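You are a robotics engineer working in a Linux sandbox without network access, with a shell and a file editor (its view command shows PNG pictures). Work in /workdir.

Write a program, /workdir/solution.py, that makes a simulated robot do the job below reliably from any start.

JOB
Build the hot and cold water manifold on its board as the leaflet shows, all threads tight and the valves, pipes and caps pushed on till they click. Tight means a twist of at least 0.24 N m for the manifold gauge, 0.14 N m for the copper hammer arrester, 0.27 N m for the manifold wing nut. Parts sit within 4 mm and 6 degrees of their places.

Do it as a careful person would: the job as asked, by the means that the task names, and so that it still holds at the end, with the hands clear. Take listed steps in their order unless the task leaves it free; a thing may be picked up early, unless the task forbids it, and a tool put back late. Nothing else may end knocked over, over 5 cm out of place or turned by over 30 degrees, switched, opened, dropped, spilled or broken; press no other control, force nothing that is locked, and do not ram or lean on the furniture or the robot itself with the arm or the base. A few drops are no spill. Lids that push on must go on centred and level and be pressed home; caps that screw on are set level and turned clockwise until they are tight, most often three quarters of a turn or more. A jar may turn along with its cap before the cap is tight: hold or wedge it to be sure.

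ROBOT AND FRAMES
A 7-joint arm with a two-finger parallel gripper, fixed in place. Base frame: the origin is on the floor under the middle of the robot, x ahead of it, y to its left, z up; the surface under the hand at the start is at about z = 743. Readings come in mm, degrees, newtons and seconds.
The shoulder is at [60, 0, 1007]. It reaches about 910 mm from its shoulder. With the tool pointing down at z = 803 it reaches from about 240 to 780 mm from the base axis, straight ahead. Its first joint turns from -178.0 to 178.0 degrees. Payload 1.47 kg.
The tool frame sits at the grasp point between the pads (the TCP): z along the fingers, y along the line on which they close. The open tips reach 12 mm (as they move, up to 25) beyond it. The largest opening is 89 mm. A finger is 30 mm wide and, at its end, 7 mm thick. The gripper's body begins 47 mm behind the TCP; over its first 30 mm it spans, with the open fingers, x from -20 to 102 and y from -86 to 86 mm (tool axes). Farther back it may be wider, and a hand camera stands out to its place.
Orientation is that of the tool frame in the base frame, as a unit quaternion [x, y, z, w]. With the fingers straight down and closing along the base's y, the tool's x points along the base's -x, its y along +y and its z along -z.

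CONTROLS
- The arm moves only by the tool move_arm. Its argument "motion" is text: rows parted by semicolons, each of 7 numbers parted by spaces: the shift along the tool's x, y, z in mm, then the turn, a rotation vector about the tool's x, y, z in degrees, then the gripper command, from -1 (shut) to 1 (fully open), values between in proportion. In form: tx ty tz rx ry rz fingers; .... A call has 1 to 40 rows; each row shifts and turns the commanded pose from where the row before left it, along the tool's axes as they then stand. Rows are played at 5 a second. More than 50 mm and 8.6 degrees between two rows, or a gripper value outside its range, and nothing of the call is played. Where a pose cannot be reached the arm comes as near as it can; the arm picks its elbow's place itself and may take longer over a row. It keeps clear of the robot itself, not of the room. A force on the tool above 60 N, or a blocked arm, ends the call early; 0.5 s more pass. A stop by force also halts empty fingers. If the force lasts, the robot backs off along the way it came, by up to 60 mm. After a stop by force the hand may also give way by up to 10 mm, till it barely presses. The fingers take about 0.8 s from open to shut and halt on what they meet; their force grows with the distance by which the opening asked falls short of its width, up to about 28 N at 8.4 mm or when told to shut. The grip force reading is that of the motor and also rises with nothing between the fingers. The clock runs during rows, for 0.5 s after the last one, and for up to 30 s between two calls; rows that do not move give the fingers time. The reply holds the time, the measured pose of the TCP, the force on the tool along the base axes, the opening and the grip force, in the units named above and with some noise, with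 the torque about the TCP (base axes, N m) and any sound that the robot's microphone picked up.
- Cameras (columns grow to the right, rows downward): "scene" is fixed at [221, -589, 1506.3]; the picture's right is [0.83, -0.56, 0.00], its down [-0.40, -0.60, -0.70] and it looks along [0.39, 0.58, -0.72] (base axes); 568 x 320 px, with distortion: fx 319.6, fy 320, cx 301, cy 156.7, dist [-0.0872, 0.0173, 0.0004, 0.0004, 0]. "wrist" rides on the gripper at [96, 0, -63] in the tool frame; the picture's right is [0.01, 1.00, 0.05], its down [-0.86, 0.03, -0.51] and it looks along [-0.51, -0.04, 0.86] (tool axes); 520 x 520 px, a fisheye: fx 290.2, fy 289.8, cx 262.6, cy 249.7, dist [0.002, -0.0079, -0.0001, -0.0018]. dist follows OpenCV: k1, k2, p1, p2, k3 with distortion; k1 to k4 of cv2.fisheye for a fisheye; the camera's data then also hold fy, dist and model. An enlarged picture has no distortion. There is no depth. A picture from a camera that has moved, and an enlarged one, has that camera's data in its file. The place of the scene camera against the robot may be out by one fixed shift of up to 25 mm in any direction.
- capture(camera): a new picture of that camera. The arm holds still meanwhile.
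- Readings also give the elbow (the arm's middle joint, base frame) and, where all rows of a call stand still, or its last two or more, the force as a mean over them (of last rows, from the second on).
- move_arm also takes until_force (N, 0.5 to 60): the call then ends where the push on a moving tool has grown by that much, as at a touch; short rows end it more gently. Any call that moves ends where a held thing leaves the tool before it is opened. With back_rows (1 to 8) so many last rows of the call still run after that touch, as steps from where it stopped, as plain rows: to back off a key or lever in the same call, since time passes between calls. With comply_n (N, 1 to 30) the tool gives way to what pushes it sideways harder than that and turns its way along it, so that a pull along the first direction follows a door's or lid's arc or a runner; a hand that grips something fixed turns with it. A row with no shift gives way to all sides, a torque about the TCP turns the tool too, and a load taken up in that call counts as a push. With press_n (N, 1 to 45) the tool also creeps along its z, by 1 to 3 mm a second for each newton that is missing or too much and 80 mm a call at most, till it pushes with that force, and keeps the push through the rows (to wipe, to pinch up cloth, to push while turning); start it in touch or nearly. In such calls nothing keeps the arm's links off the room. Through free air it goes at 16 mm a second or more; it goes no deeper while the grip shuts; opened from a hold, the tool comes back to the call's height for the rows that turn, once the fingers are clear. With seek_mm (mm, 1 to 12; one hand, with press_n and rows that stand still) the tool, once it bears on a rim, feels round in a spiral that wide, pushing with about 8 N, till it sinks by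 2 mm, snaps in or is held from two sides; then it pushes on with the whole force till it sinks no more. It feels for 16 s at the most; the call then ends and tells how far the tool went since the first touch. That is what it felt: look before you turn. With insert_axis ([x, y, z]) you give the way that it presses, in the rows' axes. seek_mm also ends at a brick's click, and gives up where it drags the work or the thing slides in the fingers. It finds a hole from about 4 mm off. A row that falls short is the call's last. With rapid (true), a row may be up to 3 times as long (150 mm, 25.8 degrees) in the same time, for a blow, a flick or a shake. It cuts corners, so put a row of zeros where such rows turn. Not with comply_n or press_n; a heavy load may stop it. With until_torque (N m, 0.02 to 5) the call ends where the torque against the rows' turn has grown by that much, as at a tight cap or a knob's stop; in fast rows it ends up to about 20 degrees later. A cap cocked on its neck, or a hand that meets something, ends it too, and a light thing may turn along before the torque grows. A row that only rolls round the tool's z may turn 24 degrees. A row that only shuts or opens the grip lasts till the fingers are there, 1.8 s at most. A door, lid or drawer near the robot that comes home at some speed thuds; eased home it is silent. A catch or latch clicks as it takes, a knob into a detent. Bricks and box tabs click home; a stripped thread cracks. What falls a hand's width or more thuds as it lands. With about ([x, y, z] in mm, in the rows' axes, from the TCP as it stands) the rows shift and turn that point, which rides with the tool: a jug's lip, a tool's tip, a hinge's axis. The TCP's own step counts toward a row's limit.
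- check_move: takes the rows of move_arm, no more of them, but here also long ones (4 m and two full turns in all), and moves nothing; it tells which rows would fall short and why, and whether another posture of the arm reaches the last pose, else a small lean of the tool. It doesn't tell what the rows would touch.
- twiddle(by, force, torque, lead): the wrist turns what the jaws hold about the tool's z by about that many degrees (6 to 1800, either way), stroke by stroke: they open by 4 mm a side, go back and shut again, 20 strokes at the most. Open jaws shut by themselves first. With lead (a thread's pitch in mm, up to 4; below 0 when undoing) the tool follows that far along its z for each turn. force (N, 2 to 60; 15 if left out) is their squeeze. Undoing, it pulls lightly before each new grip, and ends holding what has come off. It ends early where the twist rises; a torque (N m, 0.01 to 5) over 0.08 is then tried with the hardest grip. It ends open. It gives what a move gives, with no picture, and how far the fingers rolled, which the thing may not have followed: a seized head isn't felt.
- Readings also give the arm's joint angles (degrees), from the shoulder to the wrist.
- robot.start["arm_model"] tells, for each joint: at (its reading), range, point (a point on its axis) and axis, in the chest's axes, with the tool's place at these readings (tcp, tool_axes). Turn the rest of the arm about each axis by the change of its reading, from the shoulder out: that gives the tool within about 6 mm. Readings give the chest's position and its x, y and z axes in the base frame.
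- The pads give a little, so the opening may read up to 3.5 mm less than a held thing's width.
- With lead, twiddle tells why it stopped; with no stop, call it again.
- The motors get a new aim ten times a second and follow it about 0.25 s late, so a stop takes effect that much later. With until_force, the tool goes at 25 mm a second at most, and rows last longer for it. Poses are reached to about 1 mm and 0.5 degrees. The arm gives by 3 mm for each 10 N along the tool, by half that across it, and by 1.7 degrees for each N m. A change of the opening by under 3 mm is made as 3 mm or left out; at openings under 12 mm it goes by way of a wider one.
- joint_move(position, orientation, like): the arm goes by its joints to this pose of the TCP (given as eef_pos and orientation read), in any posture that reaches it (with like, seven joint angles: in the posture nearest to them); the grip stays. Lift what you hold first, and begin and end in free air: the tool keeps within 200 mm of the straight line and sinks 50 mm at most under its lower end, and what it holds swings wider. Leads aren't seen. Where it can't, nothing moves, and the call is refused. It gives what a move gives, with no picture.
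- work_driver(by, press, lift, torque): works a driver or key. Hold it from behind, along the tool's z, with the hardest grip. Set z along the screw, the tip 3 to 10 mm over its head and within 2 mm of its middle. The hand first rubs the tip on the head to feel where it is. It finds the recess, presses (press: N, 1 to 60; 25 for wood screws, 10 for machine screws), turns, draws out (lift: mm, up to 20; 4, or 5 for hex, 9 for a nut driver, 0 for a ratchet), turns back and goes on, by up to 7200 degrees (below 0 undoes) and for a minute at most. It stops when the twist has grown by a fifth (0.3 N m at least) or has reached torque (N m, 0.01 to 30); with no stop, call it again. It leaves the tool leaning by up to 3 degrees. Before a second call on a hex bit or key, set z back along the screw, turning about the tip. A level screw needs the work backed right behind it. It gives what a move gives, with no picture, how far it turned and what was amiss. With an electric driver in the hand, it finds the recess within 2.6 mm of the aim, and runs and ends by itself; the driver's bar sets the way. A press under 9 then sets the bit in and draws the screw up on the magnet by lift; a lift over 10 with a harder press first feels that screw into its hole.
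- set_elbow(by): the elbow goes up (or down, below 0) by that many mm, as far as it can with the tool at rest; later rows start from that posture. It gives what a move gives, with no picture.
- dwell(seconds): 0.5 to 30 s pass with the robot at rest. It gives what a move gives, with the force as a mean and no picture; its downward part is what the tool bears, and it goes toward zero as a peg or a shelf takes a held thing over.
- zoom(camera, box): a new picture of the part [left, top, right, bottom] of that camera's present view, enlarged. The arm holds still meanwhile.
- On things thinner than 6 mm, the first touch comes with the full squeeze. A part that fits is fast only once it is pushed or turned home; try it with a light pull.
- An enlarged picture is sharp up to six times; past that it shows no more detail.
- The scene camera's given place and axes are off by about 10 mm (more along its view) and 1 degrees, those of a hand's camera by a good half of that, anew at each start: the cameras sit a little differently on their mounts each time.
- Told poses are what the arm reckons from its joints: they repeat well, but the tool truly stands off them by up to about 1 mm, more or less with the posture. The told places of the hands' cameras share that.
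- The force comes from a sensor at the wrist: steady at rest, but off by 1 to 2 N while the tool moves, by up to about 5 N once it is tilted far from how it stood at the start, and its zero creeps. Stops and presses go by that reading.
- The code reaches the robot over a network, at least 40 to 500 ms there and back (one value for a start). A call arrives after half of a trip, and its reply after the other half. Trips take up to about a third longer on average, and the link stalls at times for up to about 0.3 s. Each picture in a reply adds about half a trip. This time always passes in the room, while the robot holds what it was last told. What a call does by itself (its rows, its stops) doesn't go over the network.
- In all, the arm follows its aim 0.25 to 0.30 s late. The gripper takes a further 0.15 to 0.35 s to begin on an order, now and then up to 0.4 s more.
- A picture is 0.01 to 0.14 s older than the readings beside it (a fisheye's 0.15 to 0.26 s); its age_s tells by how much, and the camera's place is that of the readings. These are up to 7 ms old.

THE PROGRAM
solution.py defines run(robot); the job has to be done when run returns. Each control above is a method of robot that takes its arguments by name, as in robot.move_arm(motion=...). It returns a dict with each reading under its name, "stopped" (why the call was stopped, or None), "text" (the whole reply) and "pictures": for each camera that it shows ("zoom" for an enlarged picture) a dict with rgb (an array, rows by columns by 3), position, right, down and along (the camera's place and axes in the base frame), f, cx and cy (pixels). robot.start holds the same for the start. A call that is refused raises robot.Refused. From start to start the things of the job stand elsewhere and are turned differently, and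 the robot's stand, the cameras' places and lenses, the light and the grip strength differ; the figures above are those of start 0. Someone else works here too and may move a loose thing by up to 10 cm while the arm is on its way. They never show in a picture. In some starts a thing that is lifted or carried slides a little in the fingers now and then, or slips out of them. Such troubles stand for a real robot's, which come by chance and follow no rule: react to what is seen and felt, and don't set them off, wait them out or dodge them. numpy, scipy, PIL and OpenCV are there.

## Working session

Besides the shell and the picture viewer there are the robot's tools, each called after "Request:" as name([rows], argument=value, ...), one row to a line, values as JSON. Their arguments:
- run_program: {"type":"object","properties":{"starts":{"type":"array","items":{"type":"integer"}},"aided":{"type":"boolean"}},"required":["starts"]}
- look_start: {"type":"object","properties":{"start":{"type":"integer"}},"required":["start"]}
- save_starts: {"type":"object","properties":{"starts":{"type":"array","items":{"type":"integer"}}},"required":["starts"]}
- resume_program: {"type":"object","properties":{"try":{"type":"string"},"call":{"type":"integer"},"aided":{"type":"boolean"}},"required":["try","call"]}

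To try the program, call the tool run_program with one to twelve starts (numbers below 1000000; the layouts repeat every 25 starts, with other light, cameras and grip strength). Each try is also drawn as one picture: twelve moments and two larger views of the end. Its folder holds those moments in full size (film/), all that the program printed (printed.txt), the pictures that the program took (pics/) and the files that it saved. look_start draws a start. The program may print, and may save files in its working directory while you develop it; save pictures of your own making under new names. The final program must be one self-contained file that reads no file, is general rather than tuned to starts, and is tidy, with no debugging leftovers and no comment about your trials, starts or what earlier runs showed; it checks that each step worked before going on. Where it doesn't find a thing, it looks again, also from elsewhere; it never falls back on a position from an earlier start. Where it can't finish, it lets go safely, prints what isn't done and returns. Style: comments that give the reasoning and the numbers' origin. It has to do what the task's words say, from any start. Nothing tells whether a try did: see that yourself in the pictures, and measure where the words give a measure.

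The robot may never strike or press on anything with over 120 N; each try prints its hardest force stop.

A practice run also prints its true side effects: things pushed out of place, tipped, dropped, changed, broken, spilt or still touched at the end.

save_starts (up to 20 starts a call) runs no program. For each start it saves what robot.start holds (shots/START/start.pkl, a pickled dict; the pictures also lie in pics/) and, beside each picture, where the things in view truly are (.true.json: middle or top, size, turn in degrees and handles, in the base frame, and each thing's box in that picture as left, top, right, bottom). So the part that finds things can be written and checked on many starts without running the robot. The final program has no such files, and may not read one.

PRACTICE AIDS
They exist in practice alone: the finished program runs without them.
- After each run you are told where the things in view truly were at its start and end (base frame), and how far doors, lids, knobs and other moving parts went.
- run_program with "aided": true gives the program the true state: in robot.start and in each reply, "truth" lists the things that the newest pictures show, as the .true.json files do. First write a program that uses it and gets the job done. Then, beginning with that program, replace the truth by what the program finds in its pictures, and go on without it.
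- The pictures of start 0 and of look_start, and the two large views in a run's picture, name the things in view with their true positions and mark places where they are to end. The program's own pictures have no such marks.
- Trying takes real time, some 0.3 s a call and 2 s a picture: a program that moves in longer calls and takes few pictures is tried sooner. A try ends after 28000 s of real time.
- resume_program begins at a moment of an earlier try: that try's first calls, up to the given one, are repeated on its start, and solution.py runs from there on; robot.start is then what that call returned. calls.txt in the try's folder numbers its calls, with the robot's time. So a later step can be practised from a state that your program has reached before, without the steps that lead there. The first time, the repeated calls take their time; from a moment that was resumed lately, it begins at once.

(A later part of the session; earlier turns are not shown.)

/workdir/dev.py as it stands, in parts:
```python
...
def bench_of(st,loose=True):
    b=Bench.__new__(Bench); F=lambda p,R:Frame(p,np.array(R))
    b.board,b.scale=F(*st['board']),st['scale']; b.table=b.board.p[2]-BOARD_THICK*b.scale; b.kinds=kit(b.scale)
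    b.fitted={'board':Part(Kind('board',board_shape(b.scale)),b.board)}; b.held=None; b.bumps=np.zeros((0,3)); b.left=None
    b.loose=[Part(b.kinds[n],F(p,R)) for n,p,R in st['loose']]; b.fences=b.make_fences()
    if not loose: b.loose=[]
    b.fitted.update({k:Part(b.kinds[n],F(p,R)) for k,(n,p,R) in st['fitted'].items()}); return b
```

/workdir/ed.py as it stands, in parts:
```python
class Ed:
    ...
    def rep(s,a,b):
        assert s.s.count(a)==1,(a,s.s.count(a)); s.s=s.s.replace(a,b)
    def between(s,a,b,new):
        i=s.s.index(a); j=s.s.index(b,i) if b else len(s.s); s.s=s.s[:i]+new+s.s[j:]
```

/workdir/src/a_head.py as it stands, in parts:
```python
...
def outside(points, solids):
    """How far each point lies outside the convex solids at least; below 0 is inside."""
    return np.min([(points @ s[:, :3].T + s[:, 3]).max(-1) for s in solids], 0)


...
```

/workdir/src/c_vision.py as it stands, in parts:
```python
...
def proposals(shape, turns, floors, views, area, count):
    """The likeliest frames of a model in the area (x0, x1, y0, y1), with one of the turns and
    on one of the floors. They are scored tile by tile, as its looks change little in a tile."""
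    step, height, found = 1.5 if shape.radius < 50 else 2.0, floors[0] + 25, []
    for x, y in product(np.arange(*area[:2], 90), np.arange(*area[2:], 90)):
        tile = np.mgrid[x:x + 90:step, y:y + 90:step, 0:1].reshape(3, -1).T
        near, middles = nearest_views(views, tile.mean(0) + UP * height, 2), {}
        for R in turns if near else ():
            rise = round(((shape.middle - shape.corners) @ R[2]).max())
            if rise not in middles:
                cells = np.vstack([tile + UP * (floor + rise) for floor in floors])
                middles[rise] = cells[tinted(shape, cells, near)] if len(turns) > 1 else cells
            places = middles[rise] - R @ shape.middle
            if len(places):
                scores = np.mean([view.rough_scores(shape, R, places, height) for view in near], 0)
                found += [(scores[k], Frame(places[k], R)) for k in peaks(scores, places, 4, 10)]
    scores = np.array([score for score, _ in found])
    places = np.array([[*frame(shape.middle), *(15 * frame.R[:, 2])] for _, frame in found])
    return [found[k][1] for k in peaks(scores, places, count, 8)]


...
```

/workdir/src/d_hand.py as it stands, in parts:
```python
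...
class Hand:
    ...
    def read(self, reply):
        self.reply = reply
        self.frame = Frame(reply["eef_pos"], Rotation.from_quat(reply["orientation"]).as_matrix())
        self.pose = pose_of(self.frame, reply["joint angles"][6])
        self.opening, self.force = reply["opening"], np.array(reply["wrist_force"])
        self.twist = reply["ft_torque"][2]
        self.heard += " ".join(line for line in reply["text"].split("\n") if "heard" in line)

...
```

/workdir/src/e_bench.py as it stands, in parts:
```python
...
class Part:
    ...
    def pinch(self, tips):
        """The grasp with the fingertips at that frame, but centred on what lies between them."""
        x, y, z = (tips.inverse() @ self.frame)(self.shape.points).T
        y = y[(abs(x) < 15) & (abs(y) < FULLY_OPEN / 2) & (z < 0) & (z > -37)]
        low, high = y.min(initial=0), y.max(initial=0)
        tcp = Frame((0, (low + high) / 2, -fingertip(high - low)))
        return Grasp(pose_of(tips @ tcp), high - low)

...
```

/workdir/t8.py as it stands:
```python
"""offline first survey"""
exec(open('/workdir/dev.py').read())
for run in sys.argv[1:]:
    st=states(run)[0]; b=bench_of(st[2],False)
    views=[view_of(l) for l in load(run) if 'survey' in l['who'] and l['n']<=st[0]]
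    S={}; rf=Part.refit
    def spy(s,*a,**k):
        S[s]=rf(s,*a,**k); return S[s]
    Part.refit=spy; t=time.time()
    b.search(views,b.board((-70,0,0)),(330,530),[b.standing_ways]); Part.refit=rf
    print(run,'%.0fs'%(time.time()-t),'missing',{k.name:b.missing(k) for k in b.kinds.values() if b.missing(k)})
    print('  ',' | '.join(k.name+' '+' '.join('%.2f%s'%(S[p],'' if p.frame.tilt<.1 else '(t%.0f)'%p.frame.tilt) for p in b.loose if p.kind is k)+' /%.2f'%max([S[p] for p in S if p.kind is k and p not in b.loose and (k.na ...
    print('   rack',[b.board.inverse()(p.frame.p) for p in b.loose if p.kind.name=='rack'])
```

```bash
cd /workdir && cat src/e_bench.py
```

```text
# ------------------------------------------------------------------------------ the bench

Grasp = namedtuple("Grasp", "pose width")


class Part:
    """A thing of some kind, where it was last seen."""

    def __init__(self, kind, frame):
        self.kind, self.shape, self.frame = kind, kind.shape, frame

    @property
    def middle(self):
        return self.frame(self.shape.middle)

    @property
    def points(self):
        return self.frame(np.vstack([self.shape.skin, self.shape.corners]))

    @property
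    def solids(self):
        turned = [(planes[:, :3] @ self.frame.R.T, planes[:, 3]) for planes in self.shape.solids]
        return [np.c_[normals, offsets - normals @ self.frame.p] for normals, offsets in turned]

    @property
    def standing(self):
        return self.frame.tilt < 10

    def spins(self):
        """Its frame, and for a valve all turns about its axis, as the handle is easily missed."""
        return [self.frame @ Frame(R=turn(z=spin))
                for spin in range(0, 360, 15 if "valve" in self.kind.name else 360)]

    def refit(self, guesses, views, blockers=(), tries=3):
        """Takes the frame that fits the views best, and tells how well. A part that seems to
        stand is held to stand straight, unless a tilt fits clearly better."""
        score, self.frame = best_fit(self.shape, guesses, views, (3, 3, 3, 6, 6, 8), blockers, tries)
        if self.standing:
            plumb = Frame(self.middle - self.frame.R @ self.shape.middle * UP, turn(z=self.frame.yaw))
            plumb = plumb @ Frame(-self.shape.middle * [1, 1, 0])
            straight, plumb = best_fit(self.shape, [plumb], views, (3, 3, 3, 0, 0, 8), blockers)
            if straight > 0.85 * score:
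                score, self.frame = straight, plumb
        return score

    def overlaps(self, other):
        return ("rack" not in (self.kind.name, other.kind.name)
                and np.linalg.norm(self.middle - other.middle) < self.shape.radius + other.shape.radius
                and any(outside(np.vstack([a.points, a.middle]), b.solids).min() < -3
                        for a, b in ((self, other), (other, self))))

    def pinch(self, tips):
        """The grasp with the fingertips at that frame, but centred on what lies between them."""
        x, y, z = (tips.inverse() @ self.frame)(self.shape.points).T
        y = y[(abs(x) < 15) & (abs(y) < FULLY_OPEN / 2) & (z < 0) & (z > -37)]
        low, high = y.min(initial=0), y.max(initial=0)
        tcp = Frame((0, (low + high) / 2, -fingertip(high - low)))
        return Grasp(pose_of(tips @ tcp), high - low)

    def grasps(self):
        return list(self.standing_grasps() if self.standing else self.lying_grasps())

    def standing_grasps(self):
        """Grasps from above. To reach a far part the tool leans about the line on which the
        fingers close, which keeps the pads flat on the part."""
        for yaw in self.kind.grips:
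            for lean in sorted(range(-34, 35, 2), key=abs):
                R = self.frame.R @ turn(z=yaw) @ DOWN @ turn(y=lean)
                dip = 15 * abs(R[2, 0])  # Of the fingertips' lower corners.
                pads = self.frame(UP * (max(self.kind.tips, 2.5 + dip) + 12))
                grasp = self.pinch(Frame(pads + 12 * R[:, 2], R))
                if in_reach(shifted(grasp.pose, 45 * UP)):
                    yield grasp
                    break

    def lying_grasps(self):
        """Grasps across or along a fallen part, with the fingertips at most 2 over its floor."""
        ahead = bearing(self.frame.R[:, 2 if self.frame.tilt < 160 else 0])
        floor = self.points[:, 2].min() + 2
        for yaw, lean, share in product(range(0, 360, 90), range(-24, 25, 12), (0.5, 0.7, 0.85, 0.95)):
            R = turn(z=ahead + yaw) @ DOWN @ turn(y=lean)
            pads = self.frame(UP * share * self.shape.height)
            depth = min(12, (floor + 15 * abs(R[2, 0]) - pads[2]) / R[2, 2])
            grasp = self.pinch(Frame(pads + depth * R[:, 2], R))
            if depth > 0 and 4 < grasp.width < 72 and in_reach(shifted(grasp.pose, 45 * UP)):
                yield grasp

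    def best_rest(self, width):
        """For a held part: its frame on a floor at the origin, as near upright as it gets
        before the hand meets that floor or leans by 80 degrees."""
        tool = self.frame.inverse()
        hand, lean = tool(np.vstack(hand_solids(width + 9))), swing(tool.R[:, 2], -UP)
        for tilt in np.arange(max(np.linalg.norm(lean) - 80, 0), 180, 3):
            R = turn(*unit(lean) * tilt)
            low = (self.shape.corners @ R[2]).min()
            if (hand @ R[2]).min() > low + 1.5:
                break
        return Frame(-low * UP, R)


def around(points, margin):
    """Points that enclose the given ones with a margin."""
    return (np.reshape(points, (-1, 1, 3)) + margin * np.r_[np.eye(3), -np.eye(3)]).reshape(-1, 3)


class Bench:
    """Knows what stands where, and takes the hand from place to place clear of it."""

    # Points to look from, in the board's frame: they cover the bench to both sides and in front.
    LOOKOUTS = [(-125, 0), (-125, -190), (-115, -350), (55, -350), (75, -210), (40, 0),
                (55, 200), (55, 350), (-100, 350), (-110, 190)]

    def __init__(self, hand):
        self.hand = hand
        self.loose, self.fitted, self.held = [], {}, None  # The held part is in the tool frame.
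        self.released = None  # The present step's part, where it has left the hand.
        self.bumps = np.zeros((0, 3))  # Where the fingers met something that was not seen.
        hand.correction, self.board, self.scale = self.find_board()
        self.table = self.board.p[2] - BOARD_THICK * self.scale
        self.kinds = kit(self.scale)
        self.fitted["board"] = Part(Kind("board", board_shape(self.scale)), self.board)
        self.fences = np.zeros((0, 3))
        self.survey((0, 0), self.standing_ways)
        self.fences = self.make_fences()

    def find_board(self):
        """Looks at the board from all sides. Turns of the wrist tell where the camera sits on
        it, shifts tell the board's size, and leans tell the camera's place along the tool."""
        hand, height = self.hand, 743 + BOARD_THICK  # The task's rough height, as a first guess.
        hand.settle(np.r_[540, 0, height + 240, 180, 0, 0])

        def stand(eye, yaw, lean=(0, 0)):
            pose = np.r_[0, 0, 0, yaw, lean]
            hand.go(reachable(shifted(pose, eye - frame_of(pose)(hand.eye))), still=0)
            hand.settle(hand.aim)
            hand.wait(3)

        for x, y in ((620, 0), (560, 150), (560, -150), (480, 0)):
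            stand(np.array([x, y, height + 290]), 180, (0, -19))
            wide, close = [hand.picture()], []
            labels = find_labels(wide[0], height)
            if labels is None:
                continue
            board = Frame(labels[0], turn(z=bearing(labels[0] - labels[1]))) @ Frame(-LABELS[0])
            for eye, yaw, lean in (((0, 110, 250), 270, 0), ((0, -40, 260), 270, 25),
                                   ((40, 120, 230), 200, 0), ((40, -120, 230), 160, 0),
                                   ((0, -110, 250), 90, 0), ((0, 40, 260), 90, -25)):
                stand(board(eye), yaw, (lean, 0))
                wide.append(hand.picture())
                close += [hand.close_up(board(block(span(85), (side * 90, side * 165), [10])))
                          for side in (-1, 1) if yaw in (90, 270) or side * eye[1] > 0]
            try:
                return calibrate(wide, close, height)
            except Mishap as mishap:
                print(f"Looking for the board again: {mishap}.")
        raise Mishap("the board was not found")

    def make_fences(self):
        """Points on the nearest places that the leaflet and other people's things may take.

        The leaflet stands behind the board and leans back by 30 degrees; to the sides, whatever
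        lies beyond the outermost part of the kit is not ours.
        """
        ys = [self.board.inverse()(part.middle)[1] for part in self.loose] + [-200, 200]
        card = [(105 + 0.57 * z, y, z) for y in range(-220, 221, 20) for z in range(0, 280, 15)]
        others = [(x, y, z) for x in range(-280, 280, 20) for z in range(0, 81, 20)
                  for gap in range(50, 170, 20) for y in (min(ys) - gap, max(ys) + gap)]
        return self.board(card + others) - UP * BOARD_THICK

    @property
    def parts(self):
        return [*self.fitted.values(), *self.loose]

    def obstacles(self, *ignored):
        return np.vstack([self.bumps] + [part.points for part in self.parts if part not in ignored])

    def blockers(self, point, *ignored):
        """The solids that may hide something at the point from the camera."""
        return [solid for part in self.parts if part not in ignored
                and np.linalg.norm((part.middle - point)[:2]) < part.shape.radius + 60
                for solid in part.solids]

    def missing(self, kind):
        return kind.count - sum(part.kind is kind for part in self.parts)

    def survey(self, shift, ways):
        spots = self.board(np.c_[np.add(self.LOOKOUTS, shift), np.zeros(len(self.LOOKOUTS))])
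        self.search(self.look_down(spots), self.board((-70, 0, 0)), (330, 530), [ways])

    def search_near(self, point):
        """Searches a little farther around the point than a thing may have been moved."""
        spots = point + np.array([[-75, 0, 0], [0, 85, 0], [60, 0, 0], [0, -85, 0]])
        spots[:, 0] = np.clip(spots[:, 0], 370, self.board.p[0] + 90)  # From robot to leaflet.
        self.search(self.look_down(spots), point, (135, 135), [self.lying_ways, self.odd_ways])

    def look_down(self, spots):
        views = []
        self.hand.width = FULLY_OPEN
        for spot in spots:
            # Leaned like this, the camera has the spot in the middle of its free view.
            self.stand_over(spot, np.r_[0, 0, self.table + 170, 180, 0, -19])
            views.append(self.hand.picture())
        return views

    def turns(self, kind, tilts):
        step = min(20, 380 / kind.shape.radius)  # The ends are then off by 3 mm at most.
        return [turn(z=self.board.yaw + yaw) @ turn(*tilt) for tilt in tilts
                for yaw in np.arange(0, 360 if sum(tilt) % 180 else max(kind.period, 1), step)]

    def standing_ways(self, kind):
        """The turns and floors of a part that stands on the bench or on a tray."""
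        return self.turns(kind, [(0, 0)]), self.table + self.scale * np.r_[0, TRAY_THICK]

    def lying_ways(self, kind):
        """Those of a part on any of its faces, on the board too."""
        return (self.turns(kind, [(0, 0), *kind.falls]),
                self.table + self.scale * np.r_[0, TRAY_THICK, BOARD_THICK])

    def odd_ways(self, kind):
        """Those of a part that lies on others or leans against them."""
        if kind.shape.radius > 55:
            tilts = [(0, 0), *kind.falls, *lathe((12, 0), sides=4)[:, :2]]
        else:
            tilts = [(tilt, 0) for tilt in (0, 25, 50, 70, 90, 110, 130, 155, 180)]
        return self.turns(kind, tilts), self.table + np.arange(0, 64, 7)

    def search(self, views, middle, half, rounds):
        """Forgets the parts that are gone from the views, and finds the missing ones in them."""
        for part in list(self.loose):
            near = nearest_views(views, part.middle, 4)
            if len(near) > 1 and part.kind.grips and agreement(
                    part.shape, part.frame, near, self.blockers(part.middle, part)) < RECOGNISED:
                self.loose.remove(part)
        area, found = (*span(half[0], middle[0]), *span(half[1], middle[1])), []
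        for ways in rounds:
            for kind in filter(self.missing, self.kinds.values()):
                for guess in proposals(kind.shape, *ways(kind), views, area, 4 * kind.count + 16):
                    part = Part(kind, guess)
                    if not any(map(part.overlaps, self.parts)):
                        near, blockers = nearest_views(views, part.middle, 4), self.blockers(guess.p)
                        found.append((part.refit(part.spins(), near, blockers, tries=1), part))
            # A doubtful find waits for the next round, which may explain it better.
            least = RECOGNISED if ways is rounds[-1] else 2 * RECOGNISED
            for score, part in sorted(found, key=lambda entry: -entry[0]):
                if (score > least and self.missing(part.kind)
                        and not any(map(part.overlaps, self.parts))):
                    self.loose.append(part)

    def safe_height(self, start, goal):
        """The height of the TCP at which the hand and its load pass over all on the way."""
        things = np.vstack([self.obstacles(), self.fences[self.fences[:, 2] < self.table + 85]])
        solids = hand_solids(self.hand.opening) + hand_solids(max(self.hand.width, 20))
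        solids += [self.held.points] if self.held else []
        height = 0
        for pose in np.linspace(start, goal, 12):
            distance = np.linalg.norm(things[:, :2] - pose[:2], axis=1)
            for solid in solids:
                points = solid @ frame_of(pose).R.T
                near = distance < np.linalg.norm(points[:, :2], axis=1).max() + 40
                top = things[near, 2].max(initial=self.table + 40)
                height = max(height, top + 20 - points[:, 2].min())
        return height

    def travel(self, goal):
        """Goes up and across to the goal, or to a safe height over it."""
        hand, way = self.hand, [self.hand.aim, goal]
        if abs(goal[3] - hand.aim[3]) > 30 or abs(goal[1] - hand.aim[1]) > 110:
            # Turns and long ways keep away from the leaflet, and a load goes round the work.
            back = -150 if self.held else 20
            way[1:1] = [shifted(pose, self.board.R[:, 0]
                                * min(0, back - self.board.inverse()(pose[:3])[0])) for pose in way]
        legs = [self.safe_height(a, b) for a, b in zip(way, way[1:])]
        heights = np.maximum([0] + legs, legs + [0])
        hand.go(*[reachable(shifted(pose, UP * max(0, height - pose[2])))
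                  for pose, height in zip(way, heights)], still=4)
        if abs(hand.reply["joint angles"][2]) > 12:
            hand.settle(hand.aim)

    def stand_over(self, point, pose):
        """Keeps the pose's attitude and least height, and puts the camera right over the point."""
        self.travel(shifted(pose, (point - frame_of(pose)(self.hand.eye)) * [1, 1, 0]))

    def crowding(self, pose, opening, things):
        """A cost for a hand that comes down to the pose: 0 if it clears everything by 10 mm."""
        solids, cost = [faces(solid) for solid in hand_solids(opening)], 0
        far = 150 + 3 * np.linalg.norm(pose[4:])
        for points, weight in ((things, 1.0), (self.fences, 0.2)):
            points = points[np.linalg.norm(points[:, :2] - pose[:2], axis=1) < far]
            points = points[points[:, 2] > pose[2] - 32]
            gap = min(outside(frame_of(shifted(pose, UP * up)).inverse()(points), solids)
                      .min(initial=10) for up in (0, 25))
            cost += weight * (10 - gap) ** 2
        return cost

    def free_place(self):
        """The pose at which the held part is best set down, in front of the board."""
        held, things, options = self.held, self.obstacles(), []
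        rest = held.best_rest(self.hand.opening)
        for x, y in product((-160, -210), range(-180, 181, 60)):
            spot = self.board((x, y, -BOARD_THICK * self.scale))
            room = min(np.linalg.norm(things[:, :2] - spot[:2], axis=1).min() - held.shape.radius, 70)
            for yaw in range(0, 360, 20):
                pose = pose_of(Frame(spot, turn(z=yaw)) @ rest @ held.frame.inverse())
                if in_reach(pose) and in_reach(shifted(pose, 150 * UP)):
                    strain = abs(posture(pose)[0][4:] - (0, 80, 0)) @ (0.1, 0.3, 0.1)
                    options.append((strain - room, pose))
        options.sort(key=lambda option: option[0])
        return min(options[:40], key=lambda option: option[0] + self.crowding(
            option[1], self.hand.opening + 30, things))[1]
```

```bash
cd /workdir && cat src/f_job.py
```

```text
# -------------------------------------------------------------------------------- the job

class Job:
    """Fits the parts one by one, and checks each."""

    ROOM = 12.0  # How much wider than a part the fingers come down around it.

    def __init__(self, hand):
        self.hand, self.bench = hand, Bench(hand)
        self.scale = self.bench.scale

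    def do(self, step):
        """Does one step, with new tries after a mishap; the last one is raised."""
        self.bench.released = None
        for tries_left in reversed(range(10)):
            try:
                part = self.follow_up(step)
                if not part:
                    self.pick(step)
                    part = self.insert(step)
                if step.joint == "screw":
                    self.screw(step, part)
                elif step.joint == "push" and not self.clicked():
                    self.push_with_fingertips(step)
                self.check(step)
                return
            except Mishap as mishap:
                self.let_go()
                if not tries_left:
                    raise
                print(f"{step.name}: {mishap}; trying again.")

    def follow_up(self, step):
        """Sees what became of a part that has left the hand. Gives it if it is on its way into
        its seat; if not, it is searched for, to be picked up anew."""
        bench, part = self.bench, self.bench.released
        if part:
            near = np.linalg.norm((part.middle - self.seat(step).p)[:2]) < 20
            bench.released = self.look_at_seat(step) if near else None
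            if not bench.released:
                bench.search_near(part.middle)
        return bench.released

    def seat(self, step):
        """Where the part belongs: upright, and plumb under the mouth that it has to enter."""
        base = self.bench.fitted[step.base].frame
        mouth = base(self.scale * (step.seat + step.travel * UP))
        return Frame(mouth - self.scale * step.travel * UP, turn(z=base.yaw + step.yaw))

    def seat_poses(self, step, grip):
        """The hand's poses that put a part, held at the frame grip, into its seat."""
        period = self.bench.kinds[step.kind].period
        seat, poses = self.seat(step), []
        for yaw in range(0, 360, period if period and step.joint != "screw" else 15):
            pose = pose_of(seat.moved(0, UP * yaw) @ grip.inverse())
            if in_reach(shifted(pose, 55 * UP)):
                poses.append(pose)
        return poses

    def seat_cost(self, step, pose, width, things):
        # A screw is set on with the wrist wound back, ready for its first stroke.
        wound = pose[3] - easy_yaw(pose) - 60 * (step.joint == "screw")
        return (self.bench.crowding(pose, width + 8, things)
                + abs(wound) * (5 if step.joint == "screw" else 0.02))

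    def grasp_cost(self, step, part, grasp, things):
        """Low for an easy grasp with room for the hand, here and where the part goes next."""
        pose, width = grasp
        held = Part(part.kind, frame_of(pose).inverse() @ part.frame)
        cost = (self.bench.crowding(pose, width + self.ROOM, things) + 0.6 * width
                + 0.7 * np.linalg.norm(pose[4:]) + ((pose[3] - easy_yaw(pose)) / 80) ** 4)
        if not part.standing:  # The taller it is, the straighter it has to be set down.
            return cost + held.best_rest(width).tilt * part.shape.height / 30
        ends = self.seat_poses(step, held.frame)
        if len(ends) == 1:
            cost += self.seat_cost(step, ends[0], width, things)
        return cost if ends else np.inf

    def choose(self, step, parts):
        """The best of the parts to take, and the grasp for it."""
        options = []
        for part in parts:
            things = self.bench.obstacles(part)
            options += [(self.grasp_cost(step, part, grasp, things), part, grasp)
                        for grasp in part.grasps()]
        if not options:
            raise Mishap(f"no {step.kind} can be reached")
        return min(options, key=lambda option: option[0])[1:]

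    def find(self, name):
        """The loose parts of a kind; fallen ones go first, as they may lie in the way of the
        work. If none is known, the whole bench is searched again from other places."""
        for shift in (None, (20, 45), (-60, -45)):
            if shift:
                self.bench.survey(shift, self.bench.lying_ways)
            parts = [part for part in self.bench.loose if part.kind.name == name]
            if parts:
                return [part for part in parts if not part.standing] or parts
        raise Mishap(f"no {name} was found")

    def confirm(self, part, views):
        """Measures a loose part on close views. If it has been moved, it is searched for."""
        shifts = [*lathe((4, 0), sides=6), 7 * UP, -7 * UP]
        guesses = part.spins() + [part.frame.moved(shift) for shift in shifts]
        blockers, before = self.bench.blockers(part.middle, part), part.frame
        part.refit(guesses, views, blockers)
        if min(agreement(part.shape, part.frame, [view], blockers) for view in views) < RECOGNISED:
            self.bench.loose.remove(part)
            self.bench.search_near(before(part.shape.middle))
            raise Mishap("the part is not where it was")

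    def pick(self, step):
        """Looks at a part from above and from close by, grips it and lifts it."""
        hand, bench = self.hand, self.bench
        part, (pose, width) = self.choose(step, self.find(step.kind))
        hand.width = width + self.ROOM
        bench.stand_over(part.middle, shifted(pose, 60 * UP))
        views = [hand.close_up(around(part.points, 12))]
        self.confirm(part, views)
        pose, width = self.choose(step, [part])[1]
        hand.width = width + self.ROOM
        over = UP * (part.points[:, 2].max() + 38 - pose[2])  # The fingertips just over its top.
        bench.travel(shifted(pose, over))
        self.lower(reachable(shifted(pose, over)))
        hand.go(hand.aim)
        views.append(hand.close_up(around(part.points, 10)))
        self.confirm(part, views)
        grasps = [grasp for grasp in part.grasps() if abs(grasp.pose - pose).max() < 12]
        if not grasps:
            raise Mishap("the part lies otherwise than it seemed")
        pose, width = min(grasps, key=lambda grasp: np.linalg.norm(grasp.pose - pose))
        hand.go(reachable(shifted(pose, over - 3 * UP)), still=1)
        self.lower(pose)
        hand.grip(0)
        bench.loose.remove(part)
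        if hand.opening < 4 or part.standing and abs(hand.opening - width) > 3.5:
            bench.released = part
            raise Mishap("the fingers did not close on the part")
        grip = frame_of(pose).inverse() @ part.frame
        off = (hand.frame.inverse() @ part.frame).p - grip.p
        bench.held = Part(part.kind, grip.moved(off * [1, 0, 1]))  # The fingers centre it along y.
        hand.go(shifted(pose, 40 * UP), step=8, still=0)
        if not part.standing:
            raise Mishap("the part has to be stood up first")

    def release(self):
        hand, bench = self.hand, self.bench
        bench.released, bench.held = Part(bench.held.kind, hand.frame @ bench.held.frame), None
        hand.grip(hand.opening + 9)
        hand.resync()

    def lower(self, pose):
        """Takes the empty hand down, and remembers the place if something is in the way."""
        hand = self.hand
        if np.linalg.norm((pose - hand.aim)[:3]) > 1 and hand.feel(pose, 5, step=5):
            tips = block([0], span(hand.opening / 2 + 4), [fingertip(hand.opening)])
            self.bench.bumps = np.vstack([self.bench.bumps, hand.frame(tips)])
            raise Mishap("the fingers met something on their way down")

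    def rise(self, height=45):
        self.hand.go(reachable(shifted(self.hand.aim, UP * height)), step=10, still=0)

    def measure_grip(self):
        """Measures how the held part sits in the fingers, where it may have slid or swung."""
        held = self.bench.held
        views = [self.hand.close_up(self.hand.frame(around(held.points, 8))).from_hand()]
        steady = fit(held.shape, held.frame, views, (0.4, 0.3, 0.5, 0.2, 0.5, 0.5), (1, 1) + FINE)
        pinch = Frame((0, 0, 10))
        swings = np.arange(-4, 5) * min(6, 200 / held.shape.radius)
        guesses = [pinch.moved((x, 0, z), (0, angle, 0)) @ pinch.inverse() @ held.frame
                   for x in range(-9, 10, 3) for z in range(-6, 13, 3) for angle in swings]
        score, slid = best_fit(held.shape, guesses, views, (3, 0.3, 3, 0.2, 5, 0.5), tries=5)
        if score < RECOGNISED:
            raise Mishap("the part does not sit in the hand as it should")
        held.frame = slid if score > 1.15 * agreement(held.shape, steady, views) else steady

    def insert(self, step):
        """Carries the held part to its seat, enters it, starts its joint and lets go."""
        hand, bench = self.hand, self.bench
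        base, travel = bench.fitted[step.base], step.travel * self.scale
        things = bench.obstacles()

        def best_pose(near=None):
            poses = self.seat_poses(step, bench.held.frame)
            if not poses:
                raise Mishap("the part cannot be fitted as it is held")
            return min(poses, key=lambda pose: self.seat_cost(step, pose, hand.opening, things)
                       if near is None else abs(pose[3] - near[3]))

        def look_at_base():
            mouth = self.seat(step)(travel * UP)
            view = hand.close_up(around(mouth - 15 * UP, min(base.shape.radius / 3 + 15, 65)))
            view.fingers += Part(bench.held.kind, view.tool @ bench.held.frame).solids
            return view

        pose = best_pose()
        views = []
        if step.base != "board":  # The board is fixed, and known from the calibration.
            bench.stand_over(self.seat(step).p, pose)
            views.append(look_at_base())
        bench.travel(shifted(pose, UP * (travel + 28)))
        hand.heard = ""
        for _ in range(4):
            hand.go(shifted(pose, UP * (travel + 28)), step=10)
            self.measure_grip()
            if views:
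                views[1:] = [look_at_base()]
                tilt = 0.1 if "trunk" in step.base else 1.0
                base.frame = fit(base.shape, base.frame, views, (1, 1, 0.5, tilt, tilt, 0.3),
                                 (1.2, 1) + FINE, bench.blockers(self.seat(step).p, base))
            pose = best_pose(pose)
            if self.enter(step, pose):
                break
        else:
            self.rise(30)
            raise Mishap("the part does not go into its seat")
        pose[:3] = hand.pose[:3]
        if step.joint == "screw":
            self.start_thread(step, pose)
        elif step.joint == "push":
            self.push(pose, 28)  # Beyond that the part slides in the fingers.
        self.release()
        if step.joint != "screw":
            self.rise()
        return bench.released

    def enter(self, step, pose):
        """Lowers the held part toward the seated pose; tells whether it went in.

        A nut has less play than the arm has errors. A part that lands on the rim is therefore
        rubbed round in growing circles, so lightly that it does not tilt in the fingers.
        """
        hand, travel, radius = self.hand, step.travel * self.scale, 0.0
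        hand.go(shifted(pose, UP * (travel + 8)), step=8, still=2)
        hand.go(shifted(pose, UP * (travel + 3)), still=2)
        if hand.feel(shifted(pose, UP * (travel - 4)), 3.5, step=1):
            rim = np.r_[pose[:2], hand.pose[2], pose[3:]]
            while hand.pose[2] - pose[2] > travel - 3.5:
                if hand.pose[2] < rim[2] - 0.7:
                    rim[:3], radius = hand.pose[:3], 0.0
                radius += 0.35
                if radius > 2.5 or rim[2] - pose[2] > travel + 3:
                    return False
                hand.bear_down(rim, 3.5, radius)
            pose = np.r_[hand.pose[:2], pose[2:]]
            hand.bear_down(np.r_[hand.pose[:3], pose[3:]], 0)
        hand.feel(shifted(pose, -3 * UP), 4, step=2)
        return hand.pose[2] - pose[2] < step.slack * self.scale

    def clicked(self):
        return "snap" in self.hand.heard or "click" in self.hand.heard

    def push(self, pose, most):
        """Pushes down ever harder until the joint clicks or the force is reached, then eases."""
        hand, pose, rest = self.hand, pose.copy(), min(self.hand.force[2], 0)
        for force in range(8, int(1.4 * most), 3):
            if self.clicked() or hand.force[2] - rest > most:
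                break
            hand.bear_down(pose, force)
            pose[2] = hand.pose[2]
        hand.bear_down(pose, 0)

    def push_with_fingertips(self, step):
        """Presses on the part's top with the shut hand, harder than a grip can."""
        hand, bench = self.hand, self.bench
        top = self.seat(step)(UP * bench.kinds[step.kind].shape.height)
        things = bench.obstacles()
        pose = min((np.r_[top + UP * fingertip(0), easy_yaw(top) + yaw, 0, 0]
                    for yaw in (0, -45, 45, -90, 90)), key=lambda p: bench.crowding(p, 0, things))
        bench.travel(shifted(pose, 25 * UP))
        hand.grip(0)
        hand.go(shifted(pose, 22 * UP), step=10)
        if not hand.feel(shifted(pose, -5 * UP), 4, step=2):
            raise Mishap("the part is not in its seat")
        self.push(np.r_[pose[:2], hand.pose[2], pose[3:]], 46)  # Such fits take 42 N at most.
        self.rise()
        if not self.clicked():
            print(f"{step.name}: pushed with full force, but no click was heard.")

    def start_thread(self, step, pose):
        """A third of a turn under a light push, about the part's axis however it is held."""
        hand, axis = self.hand, Frame(self.seat(step).p)
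        held_at = axis.inverse() @ frame_of(pose)
        poses = [pose_of(axis.moved(-3 * UP, -angle * UP) @ held_at) for angle in range(0, 121, 6)]
        hand.play([row for p in poses for row in hand.rows_to(p, 10, 8)], until_torque=0.15)
        hand.resync()

    def screw(self, step, part):
        """Runs the part down its thread in strokes of the wrist, then tightens it."""
        hand, kind, seat = self.hand, part.kind, self.seat(step)
        winged, wings = kind.period > 0, part.frame.yaw
        wide = 2 * np.linalg.norm(kind.shape.corners[:, :2], axis=1).max() + 10
        seated, width = Part(kind, seat).pinch(seat @ Frame(UP * kind.tips, DOWN))
        seated = seated[:3]
        first, last = easy_yaw(seated) + 160, easy_yaw(seated) - (20 if winged else 90)
        left = np.clip(part.frame.p[2] - seat.p[2], 0, step.slack)  # The pitch is 1.35.
        hand.grip(wide)
        if np.linalg.norm(hand.aim[:2] - seated[:2]) > 20:
            self.bench.travel(np.r_[seated + UP * 30, hand.aim[3], 0, 0])
            self.lower(np.r_[seated + UP * (left + 2), hand.aim[3], 0, 0])
        for _ in range(20):
            # The wings have to lie between the pads again, so a nut is taken half a turn back.
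            yaw = first + 5 - (first + 5 - wings) % 180 if winged else first
            hand.go(np.r_[seated + UP * (left + 2), hand.aim[3], 0, 0], still=0)
            hand.roll(yaw - hand.aim[3])
            hand.go(np.r_[seated + UP * left, yaw, 0, 0], still=1)
            hand.grip(0)
            if abs(hand.opening - width) > 3.5:
                raise Mishap("the fingers did not close on the part")
            # Slow near the end, so that the stop comes before the twist is too much.
            met = hand.roll(last - yaw, 16 if left > 2 else 5, until_torque=0.1)
            left = max(left - 1.35 * self.scale * (yaw - hand.pose[3]) / 360, 0)
            tight = met and self.tighten(step, 3 if winged else 1)
            wings = hand.pose[3]
            hand.grip(wide)
            if met:
                hand.resync()
            if tight:
                self.rise()
                return
        raise Mishap("the thread does not get tight")

    def tighten(self, step, angle):
        """Turns on in small steps until the part holds clearly more than the twist asked for."""
        hand = self.hand
        for _ in range(60):
            if hand.aim[3] < easy_yaw(hand.aim) - 165:
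                break
            hand.roll(-angle, 1.6, still=1)
            if hand.twist > step.torque + 0.13:
                hand.wait()
                if hand.twist > step.torque + 0.07:
                    return True
        return False

    def look_at_seat(self, step):
        """The part that is seen to have entered the step's seat, or None."""
        hand, bench, seat = self.hand, self.bench, self.seat(step)
        kind = bench.kinds[step.kind]
        points = Part(kind, seat).points
        pose = np.r_[seat.p[:2], points[:, 2].max() + 50, hand.aim[3], 0, 0]
        if np.linalg.norm((pose - hand.aim)[:2]) > 40:
            pose[3] = easy_yaw(pose)
        bench.travel(pose)
        views = [hand.close_up(around(points, 10))]
        bench.stand_over(seat.p, pose)
        views.append(hand.close_up(around(points, 10)))
        spins = range(0, kind.period, 12) if kind.period and step.joint != "lay" else [0]
        guesses = [seat.moved(UP * up, UP * spin) for up in np.arange(0, step.travel, 3)
                   for spin in spins]
        score, frame = best_fit(kind.shape, guesses, views, (1.5, 1.5, 3, 1, 1, 5),
                                bench.blockers(seat.p))
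        off = frame.p - seat.p
        if score > RECOGNISED and np.linalg.norm(off[:2]) < 2.5 and off[2] < step.slack:
            return Part(kind, frame)
        return None

    def check(self, step):
        """Sees that the part is well within the 4 mm and 6 degrees allowed; squares it if not."""
        hand, seat = self.hand, self.seat(step)
        for _ in range(3):
            part = self.look_at_seat(step)
            if not part or np.linalg.norm(part.frame.p - seat.p) > 3 or part.frame.tilt > 4:
                raise Mishap("the part is not home in its seat")
            askew = wrap(part.frame.yaw - seat.yaw, part.kind.period or 1)
            if step.joint == "screw" or abs(askew) < 3:
                self.bench.fitted[step.name] = part
                return
            pose, width = self.choose(step, [part])[1]
            hand.width = width + 8
            self.bench.travel(pose)
            self.lower(pose)
            hand.grip(0)
            hand.roll(-askew, 2, still=2, until_torque=0.4)
            hand.grip(width + 8)
            self.rise()
        raise Mishap("the part stays askew")

    def let_go(self):
        """Frees the hand after a mishap; a part that it still holds is set down on the bench."""
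        hand, bench = self.hand, self.bench
        hand.wait()
        hand.resync()
        if bench.held and hand.opening > 4:
            self.set_down()
        if bench.held:
            self.release()
        elif hand.width == 0:
            hand.grip(hand.opening + 9)
        self.rise()

    def set_down(self):
        hand, pose = self.hand, self.bench.free_place()
        self.bench.travel(shifted(pose, 25 * UP))
        if not hand.feel(shifted(pose, 6 * UP), 4, step=5):
            hand.feel(shifted(pose, -15 * UP), 3, step=1.5)


def run(robot):
    steps = leaflet()
    try:
        job = Job(Hand(robot))
        while steps:
            job.do(steps[0])
            steps.pop(0)
    except (Mishap, robot.Refused) as mishap:
        print(f"Stopped: {mishap}. Not done: {', '.join(step.name for step in steps)}.")
    else:
        print("The manifold is built.")
```

```bash
cd /workdir && cat src/z_dev.py; cat lg.sh; cat sh.py; cat ed.py
```

```text
# ---- development wrapper (not part of the final program)
import pickle as _pk, time as _tm, traceback as _tb, json as _js
np.set_printoptions(precision=2, suppress=True, linewidth=250)
_OUT = open('out.txt', 'w'); _CALLS = open('calls_log.txt', 'w'); _PICS = open('pics.pkl', 'wb'); _N = [0, 0.0]
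def _log(*a): print('[%d %.0f]' % tuple(_N), *a, file=_OUT, flush=True)
_print = print
def print(*a, **k): _print(*a, **k) if k else _log('PRINT', *a)
def _f(fr): return '%s y%.1f t%.1f' % (fr.p.round(2), fr.yaw, fr.tilt)
class _Spy:
    def __init__(s, r): s.r = r; s.start = r.start; s.Refused = r.Refused; s.last = r.start
    def __getattr__(s, name):
        def call(**k):
            rep = getattr(s.r, name)(**k); _N[0] += 1
            if 'eef_pos' in rep:
                _N[1] = rep['clock']; s.last = rep
                extra = [l for l in rep['text'].split('\n') if not l.startswith(('clock', 'eef', 'orient', 'wrist_f', 'ft_', 'opening', 'grasp_f', 'joint', 'elbow', 'chest', 'stopped', 'mean f'))]
                pose = pose_of(Frame(rep['eef_pos'], Rotation.from_quat(rep['orientation']).as_matrix()), rep['joint angles'][6])
                who = '/'.join(f.name for f in [f for f in _tb.extract_stack() if f.name not in ('g', '_dropper')][-4:-2])
                print(_N[0], rep['clock'], who, pose.round(1).tolist(), 'F', rep['wrist_force'], 'T', rep['ft_torque'], 'w', rep['opening'], 'J', *[round(j) for j in rep['joint angles']], (rep['stopped'] or '').replace('stopped in row', 'r').replace('the force on the tool', 'F')[:50], extra or '', file=_CALLS, flush=True)
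                if [e for e in extra if 'stops so far' not in e] or (rep['stopped'] and 'asked' not in rep['stopped']): _log('  !', who, rep['stopped'] or '', extra, 'F', rep['wrist_force'])
            return rep
        return call
def _wrap(cls, name, after=None, before=None):
    f = getattr(cls, name)
    def g(s, *a, **k):
        b = before(s, *a) if before else None
        try: r = f(s, *a, **k)
        except Mishap as e:
            if not hasattr(e, 'told'): e.told = 1; _log('  MISHAP in', name, e)
            raise
        if after: after(s, r, b, *a)
        return r
    setattr(cls, name, g)
def _view(s, r, b, reply):
    pic = dict(next(iter(reply['pictures'].values()))); pic['rgb'] = cv2.imencode('.png', pic['rgb'])[1]
    _pk.dump(dict(n=_N[0], who=[f.name for f in _tb.extract_stack() if f.name != 'g'][-5:-1], pic=pic, mount=(s.mount.p, s.mount.R), opening=s.opening, fix=s.correction, truth=reply.get('truth'), state=_JOB[0] and _state(_JOB[0])), _PICS); _PICS.flush()
_wrap(Hand, 'view', _view)
_bf = best_fit; _S = [0]
def best_fit(*a, **k):
    r = _bf(*a, **k); _S[0] = r; return r
def _state(job):
    b = job.bench; P = lambda p: (p.kind.name, p.frame.p.tolist(), p.frame.R.tolist())
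    return dict(fix=job.hand.correction.tolist(), board=(b.board.p.tolist(), b.board.R.tolist()), scale=float(b.scale), loose=[P(p) for p in b.loose], fitted={k: P(p) for k, p in b.fitted.items() if k != 'board'}, held=b.held and P(b.held), mount=(job.hand.mount.p.tolist(), job.hand.mount.R.tolist()))
def _do(s, step):
    _log('STEP', step.name); open('states.txt', 'a').write(_js.dumps([_N[0], step.name, _state(s)]) + '\n')
_wrap(Bench, 'find_board', lambda s, r, b: _log('cal', r[0], _f(r[1]), round(r[2], 4)))
_wrap(Bench, 'search', lambda s, r, b, *a: _log('  search: new', [(p.kind.name, *p.frame.p.round().astype(int).tolist(), round(p.frame.tilt)) for p in s.loose if p not in b], 'missing', {k.name: s.missing(k) for k in s.kinds.values() if s.missing(k)}), lambda s, *a: list(s.loose))
_wrap(Job, 'do', None, _do)
_wrap(Job, 'confirm', lambda s, r, b, part, views: _log('  confirm', _f(part.frame), 'd', part.frame.p - b.p, [round(agreement(part.shape, part.frame, [v]), 2).__float__() for v in views]), lambda s, part, v: part.frame)
_wrap(Job, 'measure_grip', lambda s, r, b: _log('  grip', s.bench.held.frame.p, 'd', s.bench.held.frame.p - b.p, turn_vector(s.bench.held.frame.R @ b.R.T), 'free %.2f' % _S[0][0], _S[0][1].p - b.p, 'SLID' if _S[0][1] is s.bench.held.frame else ''), lambda s: s.bench.held.frame)
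_wrap(Job, 'enter', lambda s, r, b, step, pose: _log('  enter', r, 'pose', pose, 'off', s.hand.pose - pose))
_wrap(Job, 'tighten', lambda s, r, b, *a: _log('  tighten', r, s.hand.twist, s.hand.pose))
_wrap(Job, 'look_at_seat', lambda s, r, b, step: _log('  seat', bool(r), '%.2f' % _S[0][0], _S[0][1].p - s.seat(step).p, 'yaw %.1f tilt %.1f' % (wrap(_S[0][1].yaw - s.seat(step).yaw), _S[0][1].tilt)))
for _n in ('pick', 'insert', 'screw', 'check', 'let_go'): _wrap(Job, _n)
_wrap(Job, 'push_with_fingertips', None, lambda s, *a: _log('  FINGERTIPS'))
_CFG = dict(drop={}, fast=False, seed=0)
_jdo = Job.do; _ARM = [None]; _JOB = [None]; _DICE = []
def _skip(s, step):
    _JOB[0] = s
    if not _DICE: _DICE.append(np.random.default_rng(int(s.bench.board.p.sum() * 100) + _CFG['seed']))
    if step.base not in s.bench.fitted: return
    _ARM[0] = int(_DICE[0].integers(0, 24)) if _DICE[0].random() < _CFG['drop'].get(step.kind.split()[-1], 0) else None
    try: _jdo(s, step)
    except Mishap as e:
        _log('SKIPPED', step.name, e); _print('SKIPPED', step.name, e)
        if step.joint == 'lay' or not _CFG['drop']: raise
        s.bench.fitted.update({'junk%d' % id(p): p for p in s.bench.loose if not p.standing and p.kind.name == step.kind}); s.bench.loose = [p for p in s.bench.loose if p not in s.bench.fitted.values()]
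Job.do = _skip
_play = Hand.play
def _dropper(s, rows, **o):
    if _ARM[0] is not None and _JOB[0].bench.held and any(f.name == 'travel' for f in _tb.extract_stack()):
        if _ARM[0] < len(rows):
            k, _ARM[0] = _ARM[0], None; g = 2 * min(s.opening + 25, 89) / 89 - 1
            s.read(s.robot.move_arm(motion='; '.join(' '.join('%.4f' % v for v in [*r, -1 if i < k else g]) for i, r in enumerate((rows + [STILL] * 5)[:k + 5]))))
            s.resync(); _play(s, [STILL] * 6); _log('  DROPPED', k, s.pose); raise Mishap('dropped')
        _ARM[0] -= len(rows)
    return _play(s, rows, **o)
_ffind = Job.find; _NF = {}
def _find(s, name):
    if _NF.get(name): raise Mishap('none')
    try: return _ffind(s, name)
    except Mishap: _NF[name] = 1; raise
Job.find = _find
_run = run
_RESUME = None
def run(robot):
    global leaflet
    if _CFG['drop']: Hand.play = _dropper
    if _CFG['fast']:
        def quick(s, step, part): s.hand.grip(60); s.rise()
        Job.screw = quick; ck = Job.check
        Job.check = lambda s, step: s.bench.fitted.update({step.name: s.bench.released}) if step.joint == 'screw' else ck(s, step)
    if _RESUME:
        st = _RESUME; F = lambda p, R: Frame(p, np.array(R)); full = leaflet()
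        def fb(s): s.hand.mounts = [F(*st['mount'])] * 20; s.hand.width = s.hand.opening; return np.array(st['fix']), F(*st['board']), st['scale']
        Bench.find_board = fb; sv = Bench.survey
        def first(s, *a):
            Bench.survey = sv; s.loose = [Part(s.kinds[n], F(p, R)) for n, p, R in st['loose']]; s.fitted.update({k: Part(s.kinds[n], F(p, R)) for k, (n, p, R) in st['fitted'].items()})
        Bench.survey = first; leaflet = lambda: [x for x in full if x.name not in st['fitted']][:st.get('count', 99)]
    try: _run(_Spy(robot))
    finally: _log('END cpu %.0f' % _tm.process_time())
#!/bin/bash
# lg.sh RUN [grep pattern] : compact log
sed 's/  */ /g; s/\[ /[/g; s/ \]/]/g' runs/$1/out.txt | grep -E "${2:-.}" | cut -c1-${3:-170}
"""sh.py RUN n1 n2 ... : montage of pictures"""
exec(open('/workdir/dev.py').read())
L=load(sys.argv[1])
if len(sys.argv)==3 and '-' in sys.argv[2]:
    a,b=map(int,sys.argv[2].split('-')); ns=[l['n'] for l in L if a<=l['n']<=b]
else: ns=list(map(int,sys.argv[2:]))
ims=[]
for l in L:
    if l['n'] in ns:
        im=draw(view_of(l),[]); cv2.putText(im,f"{l['n']} {l['who'][-3]}",(5,25),0,.8,(255,255,0),2); ims.append(im)
save(ims,n=min(4,len(ims)),size=400 if len(ims)>3 else 520)
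class Ed:
    def __init__(s,name):
        import glob; s.path=glob.glob(f'/workdir/src/{name}_*.py')[0]; s.s=open(s.path).read()
    def __enter__(s): return s
    def __exit__(s,t,*a):
        if t is None: open(s.path,'w').write(s.s)
    def rep(s,a,b):
        assert s.s.count(a)==1,(a,s.s.count(a)); s.s=s.s.replace(a,b)
    def between(s,a,b,new):
        i=s.s.index(a); j=s.s.index(b,i) if b else len(s.s); s.s=s.s[:i]+new+s.s[j:]
```

```bash
cd /workdir && python3 - <<'E'
s=open('dev.py').read()
s=s.replace("for n,p,R in st['loose']];","for n,p,R in st['loose'] if n in b.kinds];").replace("b.left=None","b.released=None")
open('dev.py','w').write(s)
E
ls runs; (python3 t8.py 018_start0 018_start1 018_start2 > tmp/o1.txt 2>&1 &  python3 t8.py 018_start3 018_start4 018_start13 > tmp/o2.txt 2>&1; wait); cat tmp/o1.txt tmp/o2.txt
```

```text
002_start0
003_start0
004_start0
004_start1
004_start6
005_start0
006_start0
007_start0
008_start0
009_start0
010_start0
011_start0
012_start0
013_start0
015_start0
015_start10
015_start11
015_start12
015_start13
015_start14
015_start3
015_start4
015_start8
016_start0
016_start13
017_start1
018_start0
018_start1
018_start13
018_start2
018_start3
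018_start4
018_start0 110s missing {}
   rack 0.25 /0.17 | strap 0.52 0.52 /0.47 | wing nut 0.38 0.38 /0.38 | gauge 0.48 /0.46 | arrester 0.35 /0.05 | cap 0.54 0.48 0.45 0.45 /0.00 | red trunk 0.49 /0.49 | red valve 0.40 0.40 /0.06 | red pipe 0.36 0.34 /0.05 | blue trunk 0.36 /0.36 | blue valve 0.37 0.35 /0.05 | blue pipe 0.39 0.36 /0.07
   rack [array([  4.79, 297.4 , -10.82])]
018_start1 88s missing {}
   rack 0.37 /0.24 | strap 0.65 0.59 /0.59 | wing nut 0.44 0.44 /0.42 | gauge 0.55 /0.54 | arrester 0.45 /0.00 | cap 0.57 0.54 0.48 0.45 /0.00 | red trunk 0.50 /0.48 | red valve 0.45 0.42 /0.00 | red pipe 0.44 0.41 /0.06 | blue trunk 0.40 /0.36 | blue valve 0.37 0.35 /0.07 | blue pipe 0.50 0.42 /0.05
   rack [array([  4.88, 296.94, -11.59])]
Traceback (most recent call last):
  File "/workdir/t8.py", line 10, in <module>
    b.search(views,b.board((-70,0,0)),(330,530),[b.standing_ways]); Part.refit=rf
    ~~~~~~~~^^^^^^^^^^^^^^^^^^^^^^^^^^^^^^^^^^^^^^^^^^^^^^^^^^^^^^
  File "<string>", line 1152, in search
  File "<string>", line 610, in proposals
  File "<string>", line 625, in tinted
ValueError: array split does not result in an equal division
018_start3 100s missing {}
   rack 0.40 /0.28 | strap 0.64 0.64 /0.55 | wing nut 0.47 0.42 /0.19 | gauge 0.53 /0.51 | arrester 0.43 /0.09 | cap 0.56 0.51 0.48 0.47 /0.00 | red trunk 0.49 /0.49 | red valve 0.45 0.45 /0.06 | red pipe 0.43 0.43 /0.06 | blue trunk 0.44 /0.08 | blue valve 0.41 0.34 /0.08 | blue pipe 0.45 0.44 /0.06
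   rack [array([  4.72, 297.47, -10.91])]
018_start4 88s missing {}
   rack 0.27 /0.21 | strap 0.54 0.54 /0.48 | wing nut 0.38 0.37 /0.17 | gauge 0.41(t2) /0.08 | arrester 0.38 /0.05 | cap 0.52 0.49 0.47 0.46 /0.00 | red trunk 0.41 /0.41 | red valve 0.49 0.44 /0.00 | red pipe 0.35 0.34 /0.05 | blue trunk 0.36 /0.35 | blue valve 0.38 0.35 /0.02 | blue pipe 0.35 0.32 /0.06
   rack [array([  4.87, 297.62, -11.1 ])]
018_start13 82s missing {}
   rack 0.26 /0.16 | strap 0.62 0.62 /0.62 | wing nut 0.46 0.33 /0.26 | gauge 0.55 /0.54 | arrester 0.46 /0.14 | cap 0.54 0.54 0.40 0.38 /0.14 | red trunk 0.50 /0.47 | red valve 0.50 0.44 /0.06 | red pipe 0.33 0.26 /0.06 | blue trunk 0.44 /0.04 | blue valve 0.44 0.42 /0.09 | blue pipe 0.41 0.38 /0.06
   rack [array([  4.14, 297.56, -10.35])]
```

```bash
cd /workdir && python3 - <<'E'
from ed import Ed
with Ed('c') as e:
    e.rep("tile = np.mgrid[x:x + 90:step, y:y + 90:step, 0:1].reshape(3, -1).T","tile = np.mgrid[:90:step, :90:step, :1].reshape(3, -1).T + (x, y, 0)")
with Ed('e') as e:
    e.between('''        return ("rack" not in (self.kind.name''','''    def pinch(''','''        apart = np.linalg.norm(self.middle - other.middle)
        if "rack" in (self.kind.name, other.kind.name) or apart > self.shape.radius + other.shape.radius:
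            return False
        return apart < 12 or min(outside(self.points, other.solids).min(),
                                 outside(other.points, self.solids).min()) < -3

''')
E
(python3 -m cProfile -s cumtime t8.py 018_start2 2>&1 | head -40 > tmp/o1.txt 2>&1 &  python3 t8.py 018_start13 > tmp/o2.txt 2>&1; wait); cat tmp/o1.txt tmp/o2.txt | cut -c1-330
```

```text
018_start2 86s missing {}
   rack 0.24 /0.17 | strap 0.56 0.54 /0.19 | wing nut 0.35 0.35 /0.18 | gauge 0.45 /0.06 | arrester 0.30 /0.00 | cap 0.42 0.40 0.35 0.30 /0.12 | red trunk 0.34 /0.00 | red valve 0.36 0.27 /0.00 | red pipe 0.31 0.28 /0.04 | blue trunk 0.28 /0.03 | blue valve 0.29 0.27 /0.00 | blue pipe 0.33 0.30 /0.05
   rack [array([  5.13, 297.48, -11.03])]
         24436770 function calls (24415365 primitive calls) in 88.842 seconds

   Ordered by: cumulative time

   ncalls  tottime  percall  cumtime  percall filename:lineno(function)
    520/1    0.025    0.000   88.844   88.844 {built-in method builtins.exec}
        1    0.001    0.001   88.844   88.844 t8.py:1(<module>)
        1    0.008    0.008   86.298   86.298 <string>:1143(search)
       12    0.400    0.033   45.069    3.756 <string>:599(proposals)
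      263    0.001    0.000   39.899    0.152 t8.py:7(spy)
      263    0.005    0.000   39.897    0.152 <string>:949(refit)
      509    0.003    0.000   39.854    0.078 <string>:590(best_fit)
    21270   13.516    0.001   37.557    0.002 <string>:511(rough_scores)
    15504    2.426    0.000   28.536    0.002 <string>:468(edges)
    95915   15.963    0.000   28.442    0.000 <string>:107(hidden)
      509    0.002    0.000   25.888    0.051 <string>:560(fit)
      509    0.592    0.001   25.881    0.051 <string>:533(adjust)
  2052346   18.008    0.000   18.008    0.000 {method 'reduce' of 'numpy.ufunc' objects}
    33055    0.134    0.000   16.656    0.001 <string>:454(shows)
     1661    0.012    0.000   13.957    0.008 <string>:583(agreement)
     4816    0.630    0.000   13.942    0.003 <string>:566(likeness)
    36774    1.687    0.000   13.291    0.000 <string>:174(outline)
38674/35194    0.026    0.000   11.561    0.000 {built-in method builtins.sorted}
     1152    0.002    0.000    9.647    0.008 <string>:593(<lambda>)
    63810    4.974    0.000    7.747    0.000 <string>:522(<genexpr>)
   691717    0.254    0.000    6.615    0.000 {method 'max' of 'numpy.ndarray' objects}
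   707883    0.147    0.000    6.378    0.000 _methods.py:41(_amax)
   174754    4.164    0.000    6.072    0.000 <string>:436(project)
   645489    0.235    0.000    5.827    0.000 {method 'min' of 'numpy.ndarray' objects}
   645695    0.126    0.000    5.593    0.000 _methods.py:45(_amin)
    26086    0.730    0.000    5.526    0.000 <string>:183(front)
      396    0.186    0.000    4.732    0.012 <string>:620(tinted)
32921/31585    0.011    0.000    4.324    0.000 {built-in method builtins.max}
     1018    0.001    0.000    4.312    0.004 <string>:595(<genexpr>)
    35875    0.972    0.000    3.810    0.000 <string>:381(colour_votes)
   168742    0.695    0.000    3.200    0.000 _linalg.py:2623(norm)
    26086    1.180    0.000    3.060    0.000 <string>:398(colour_score)
018_start13 87s missing {}
   rack 0.26 /0.16 | strap 0.62 0.53(t14) /0.19 | wing nut 0.46 0.33 /0.26 | gauge 0.55 /0.07 | arrester 0.46 /0.14 | cap 0.54 0.54 0.40 0.38 /0.14 | red trunk 0.50 /0.00 | red valve 0.50 0.44 /0.06 | red pipe 0.33 0.26 /0.06 | blue trunk 0.44 /0.04 | blue valve 0.44 0.42 /0.09 | blue pipe 0.41 0.38 /0.06
   rack [array([  4.14, 297.56, -10.35])]
```

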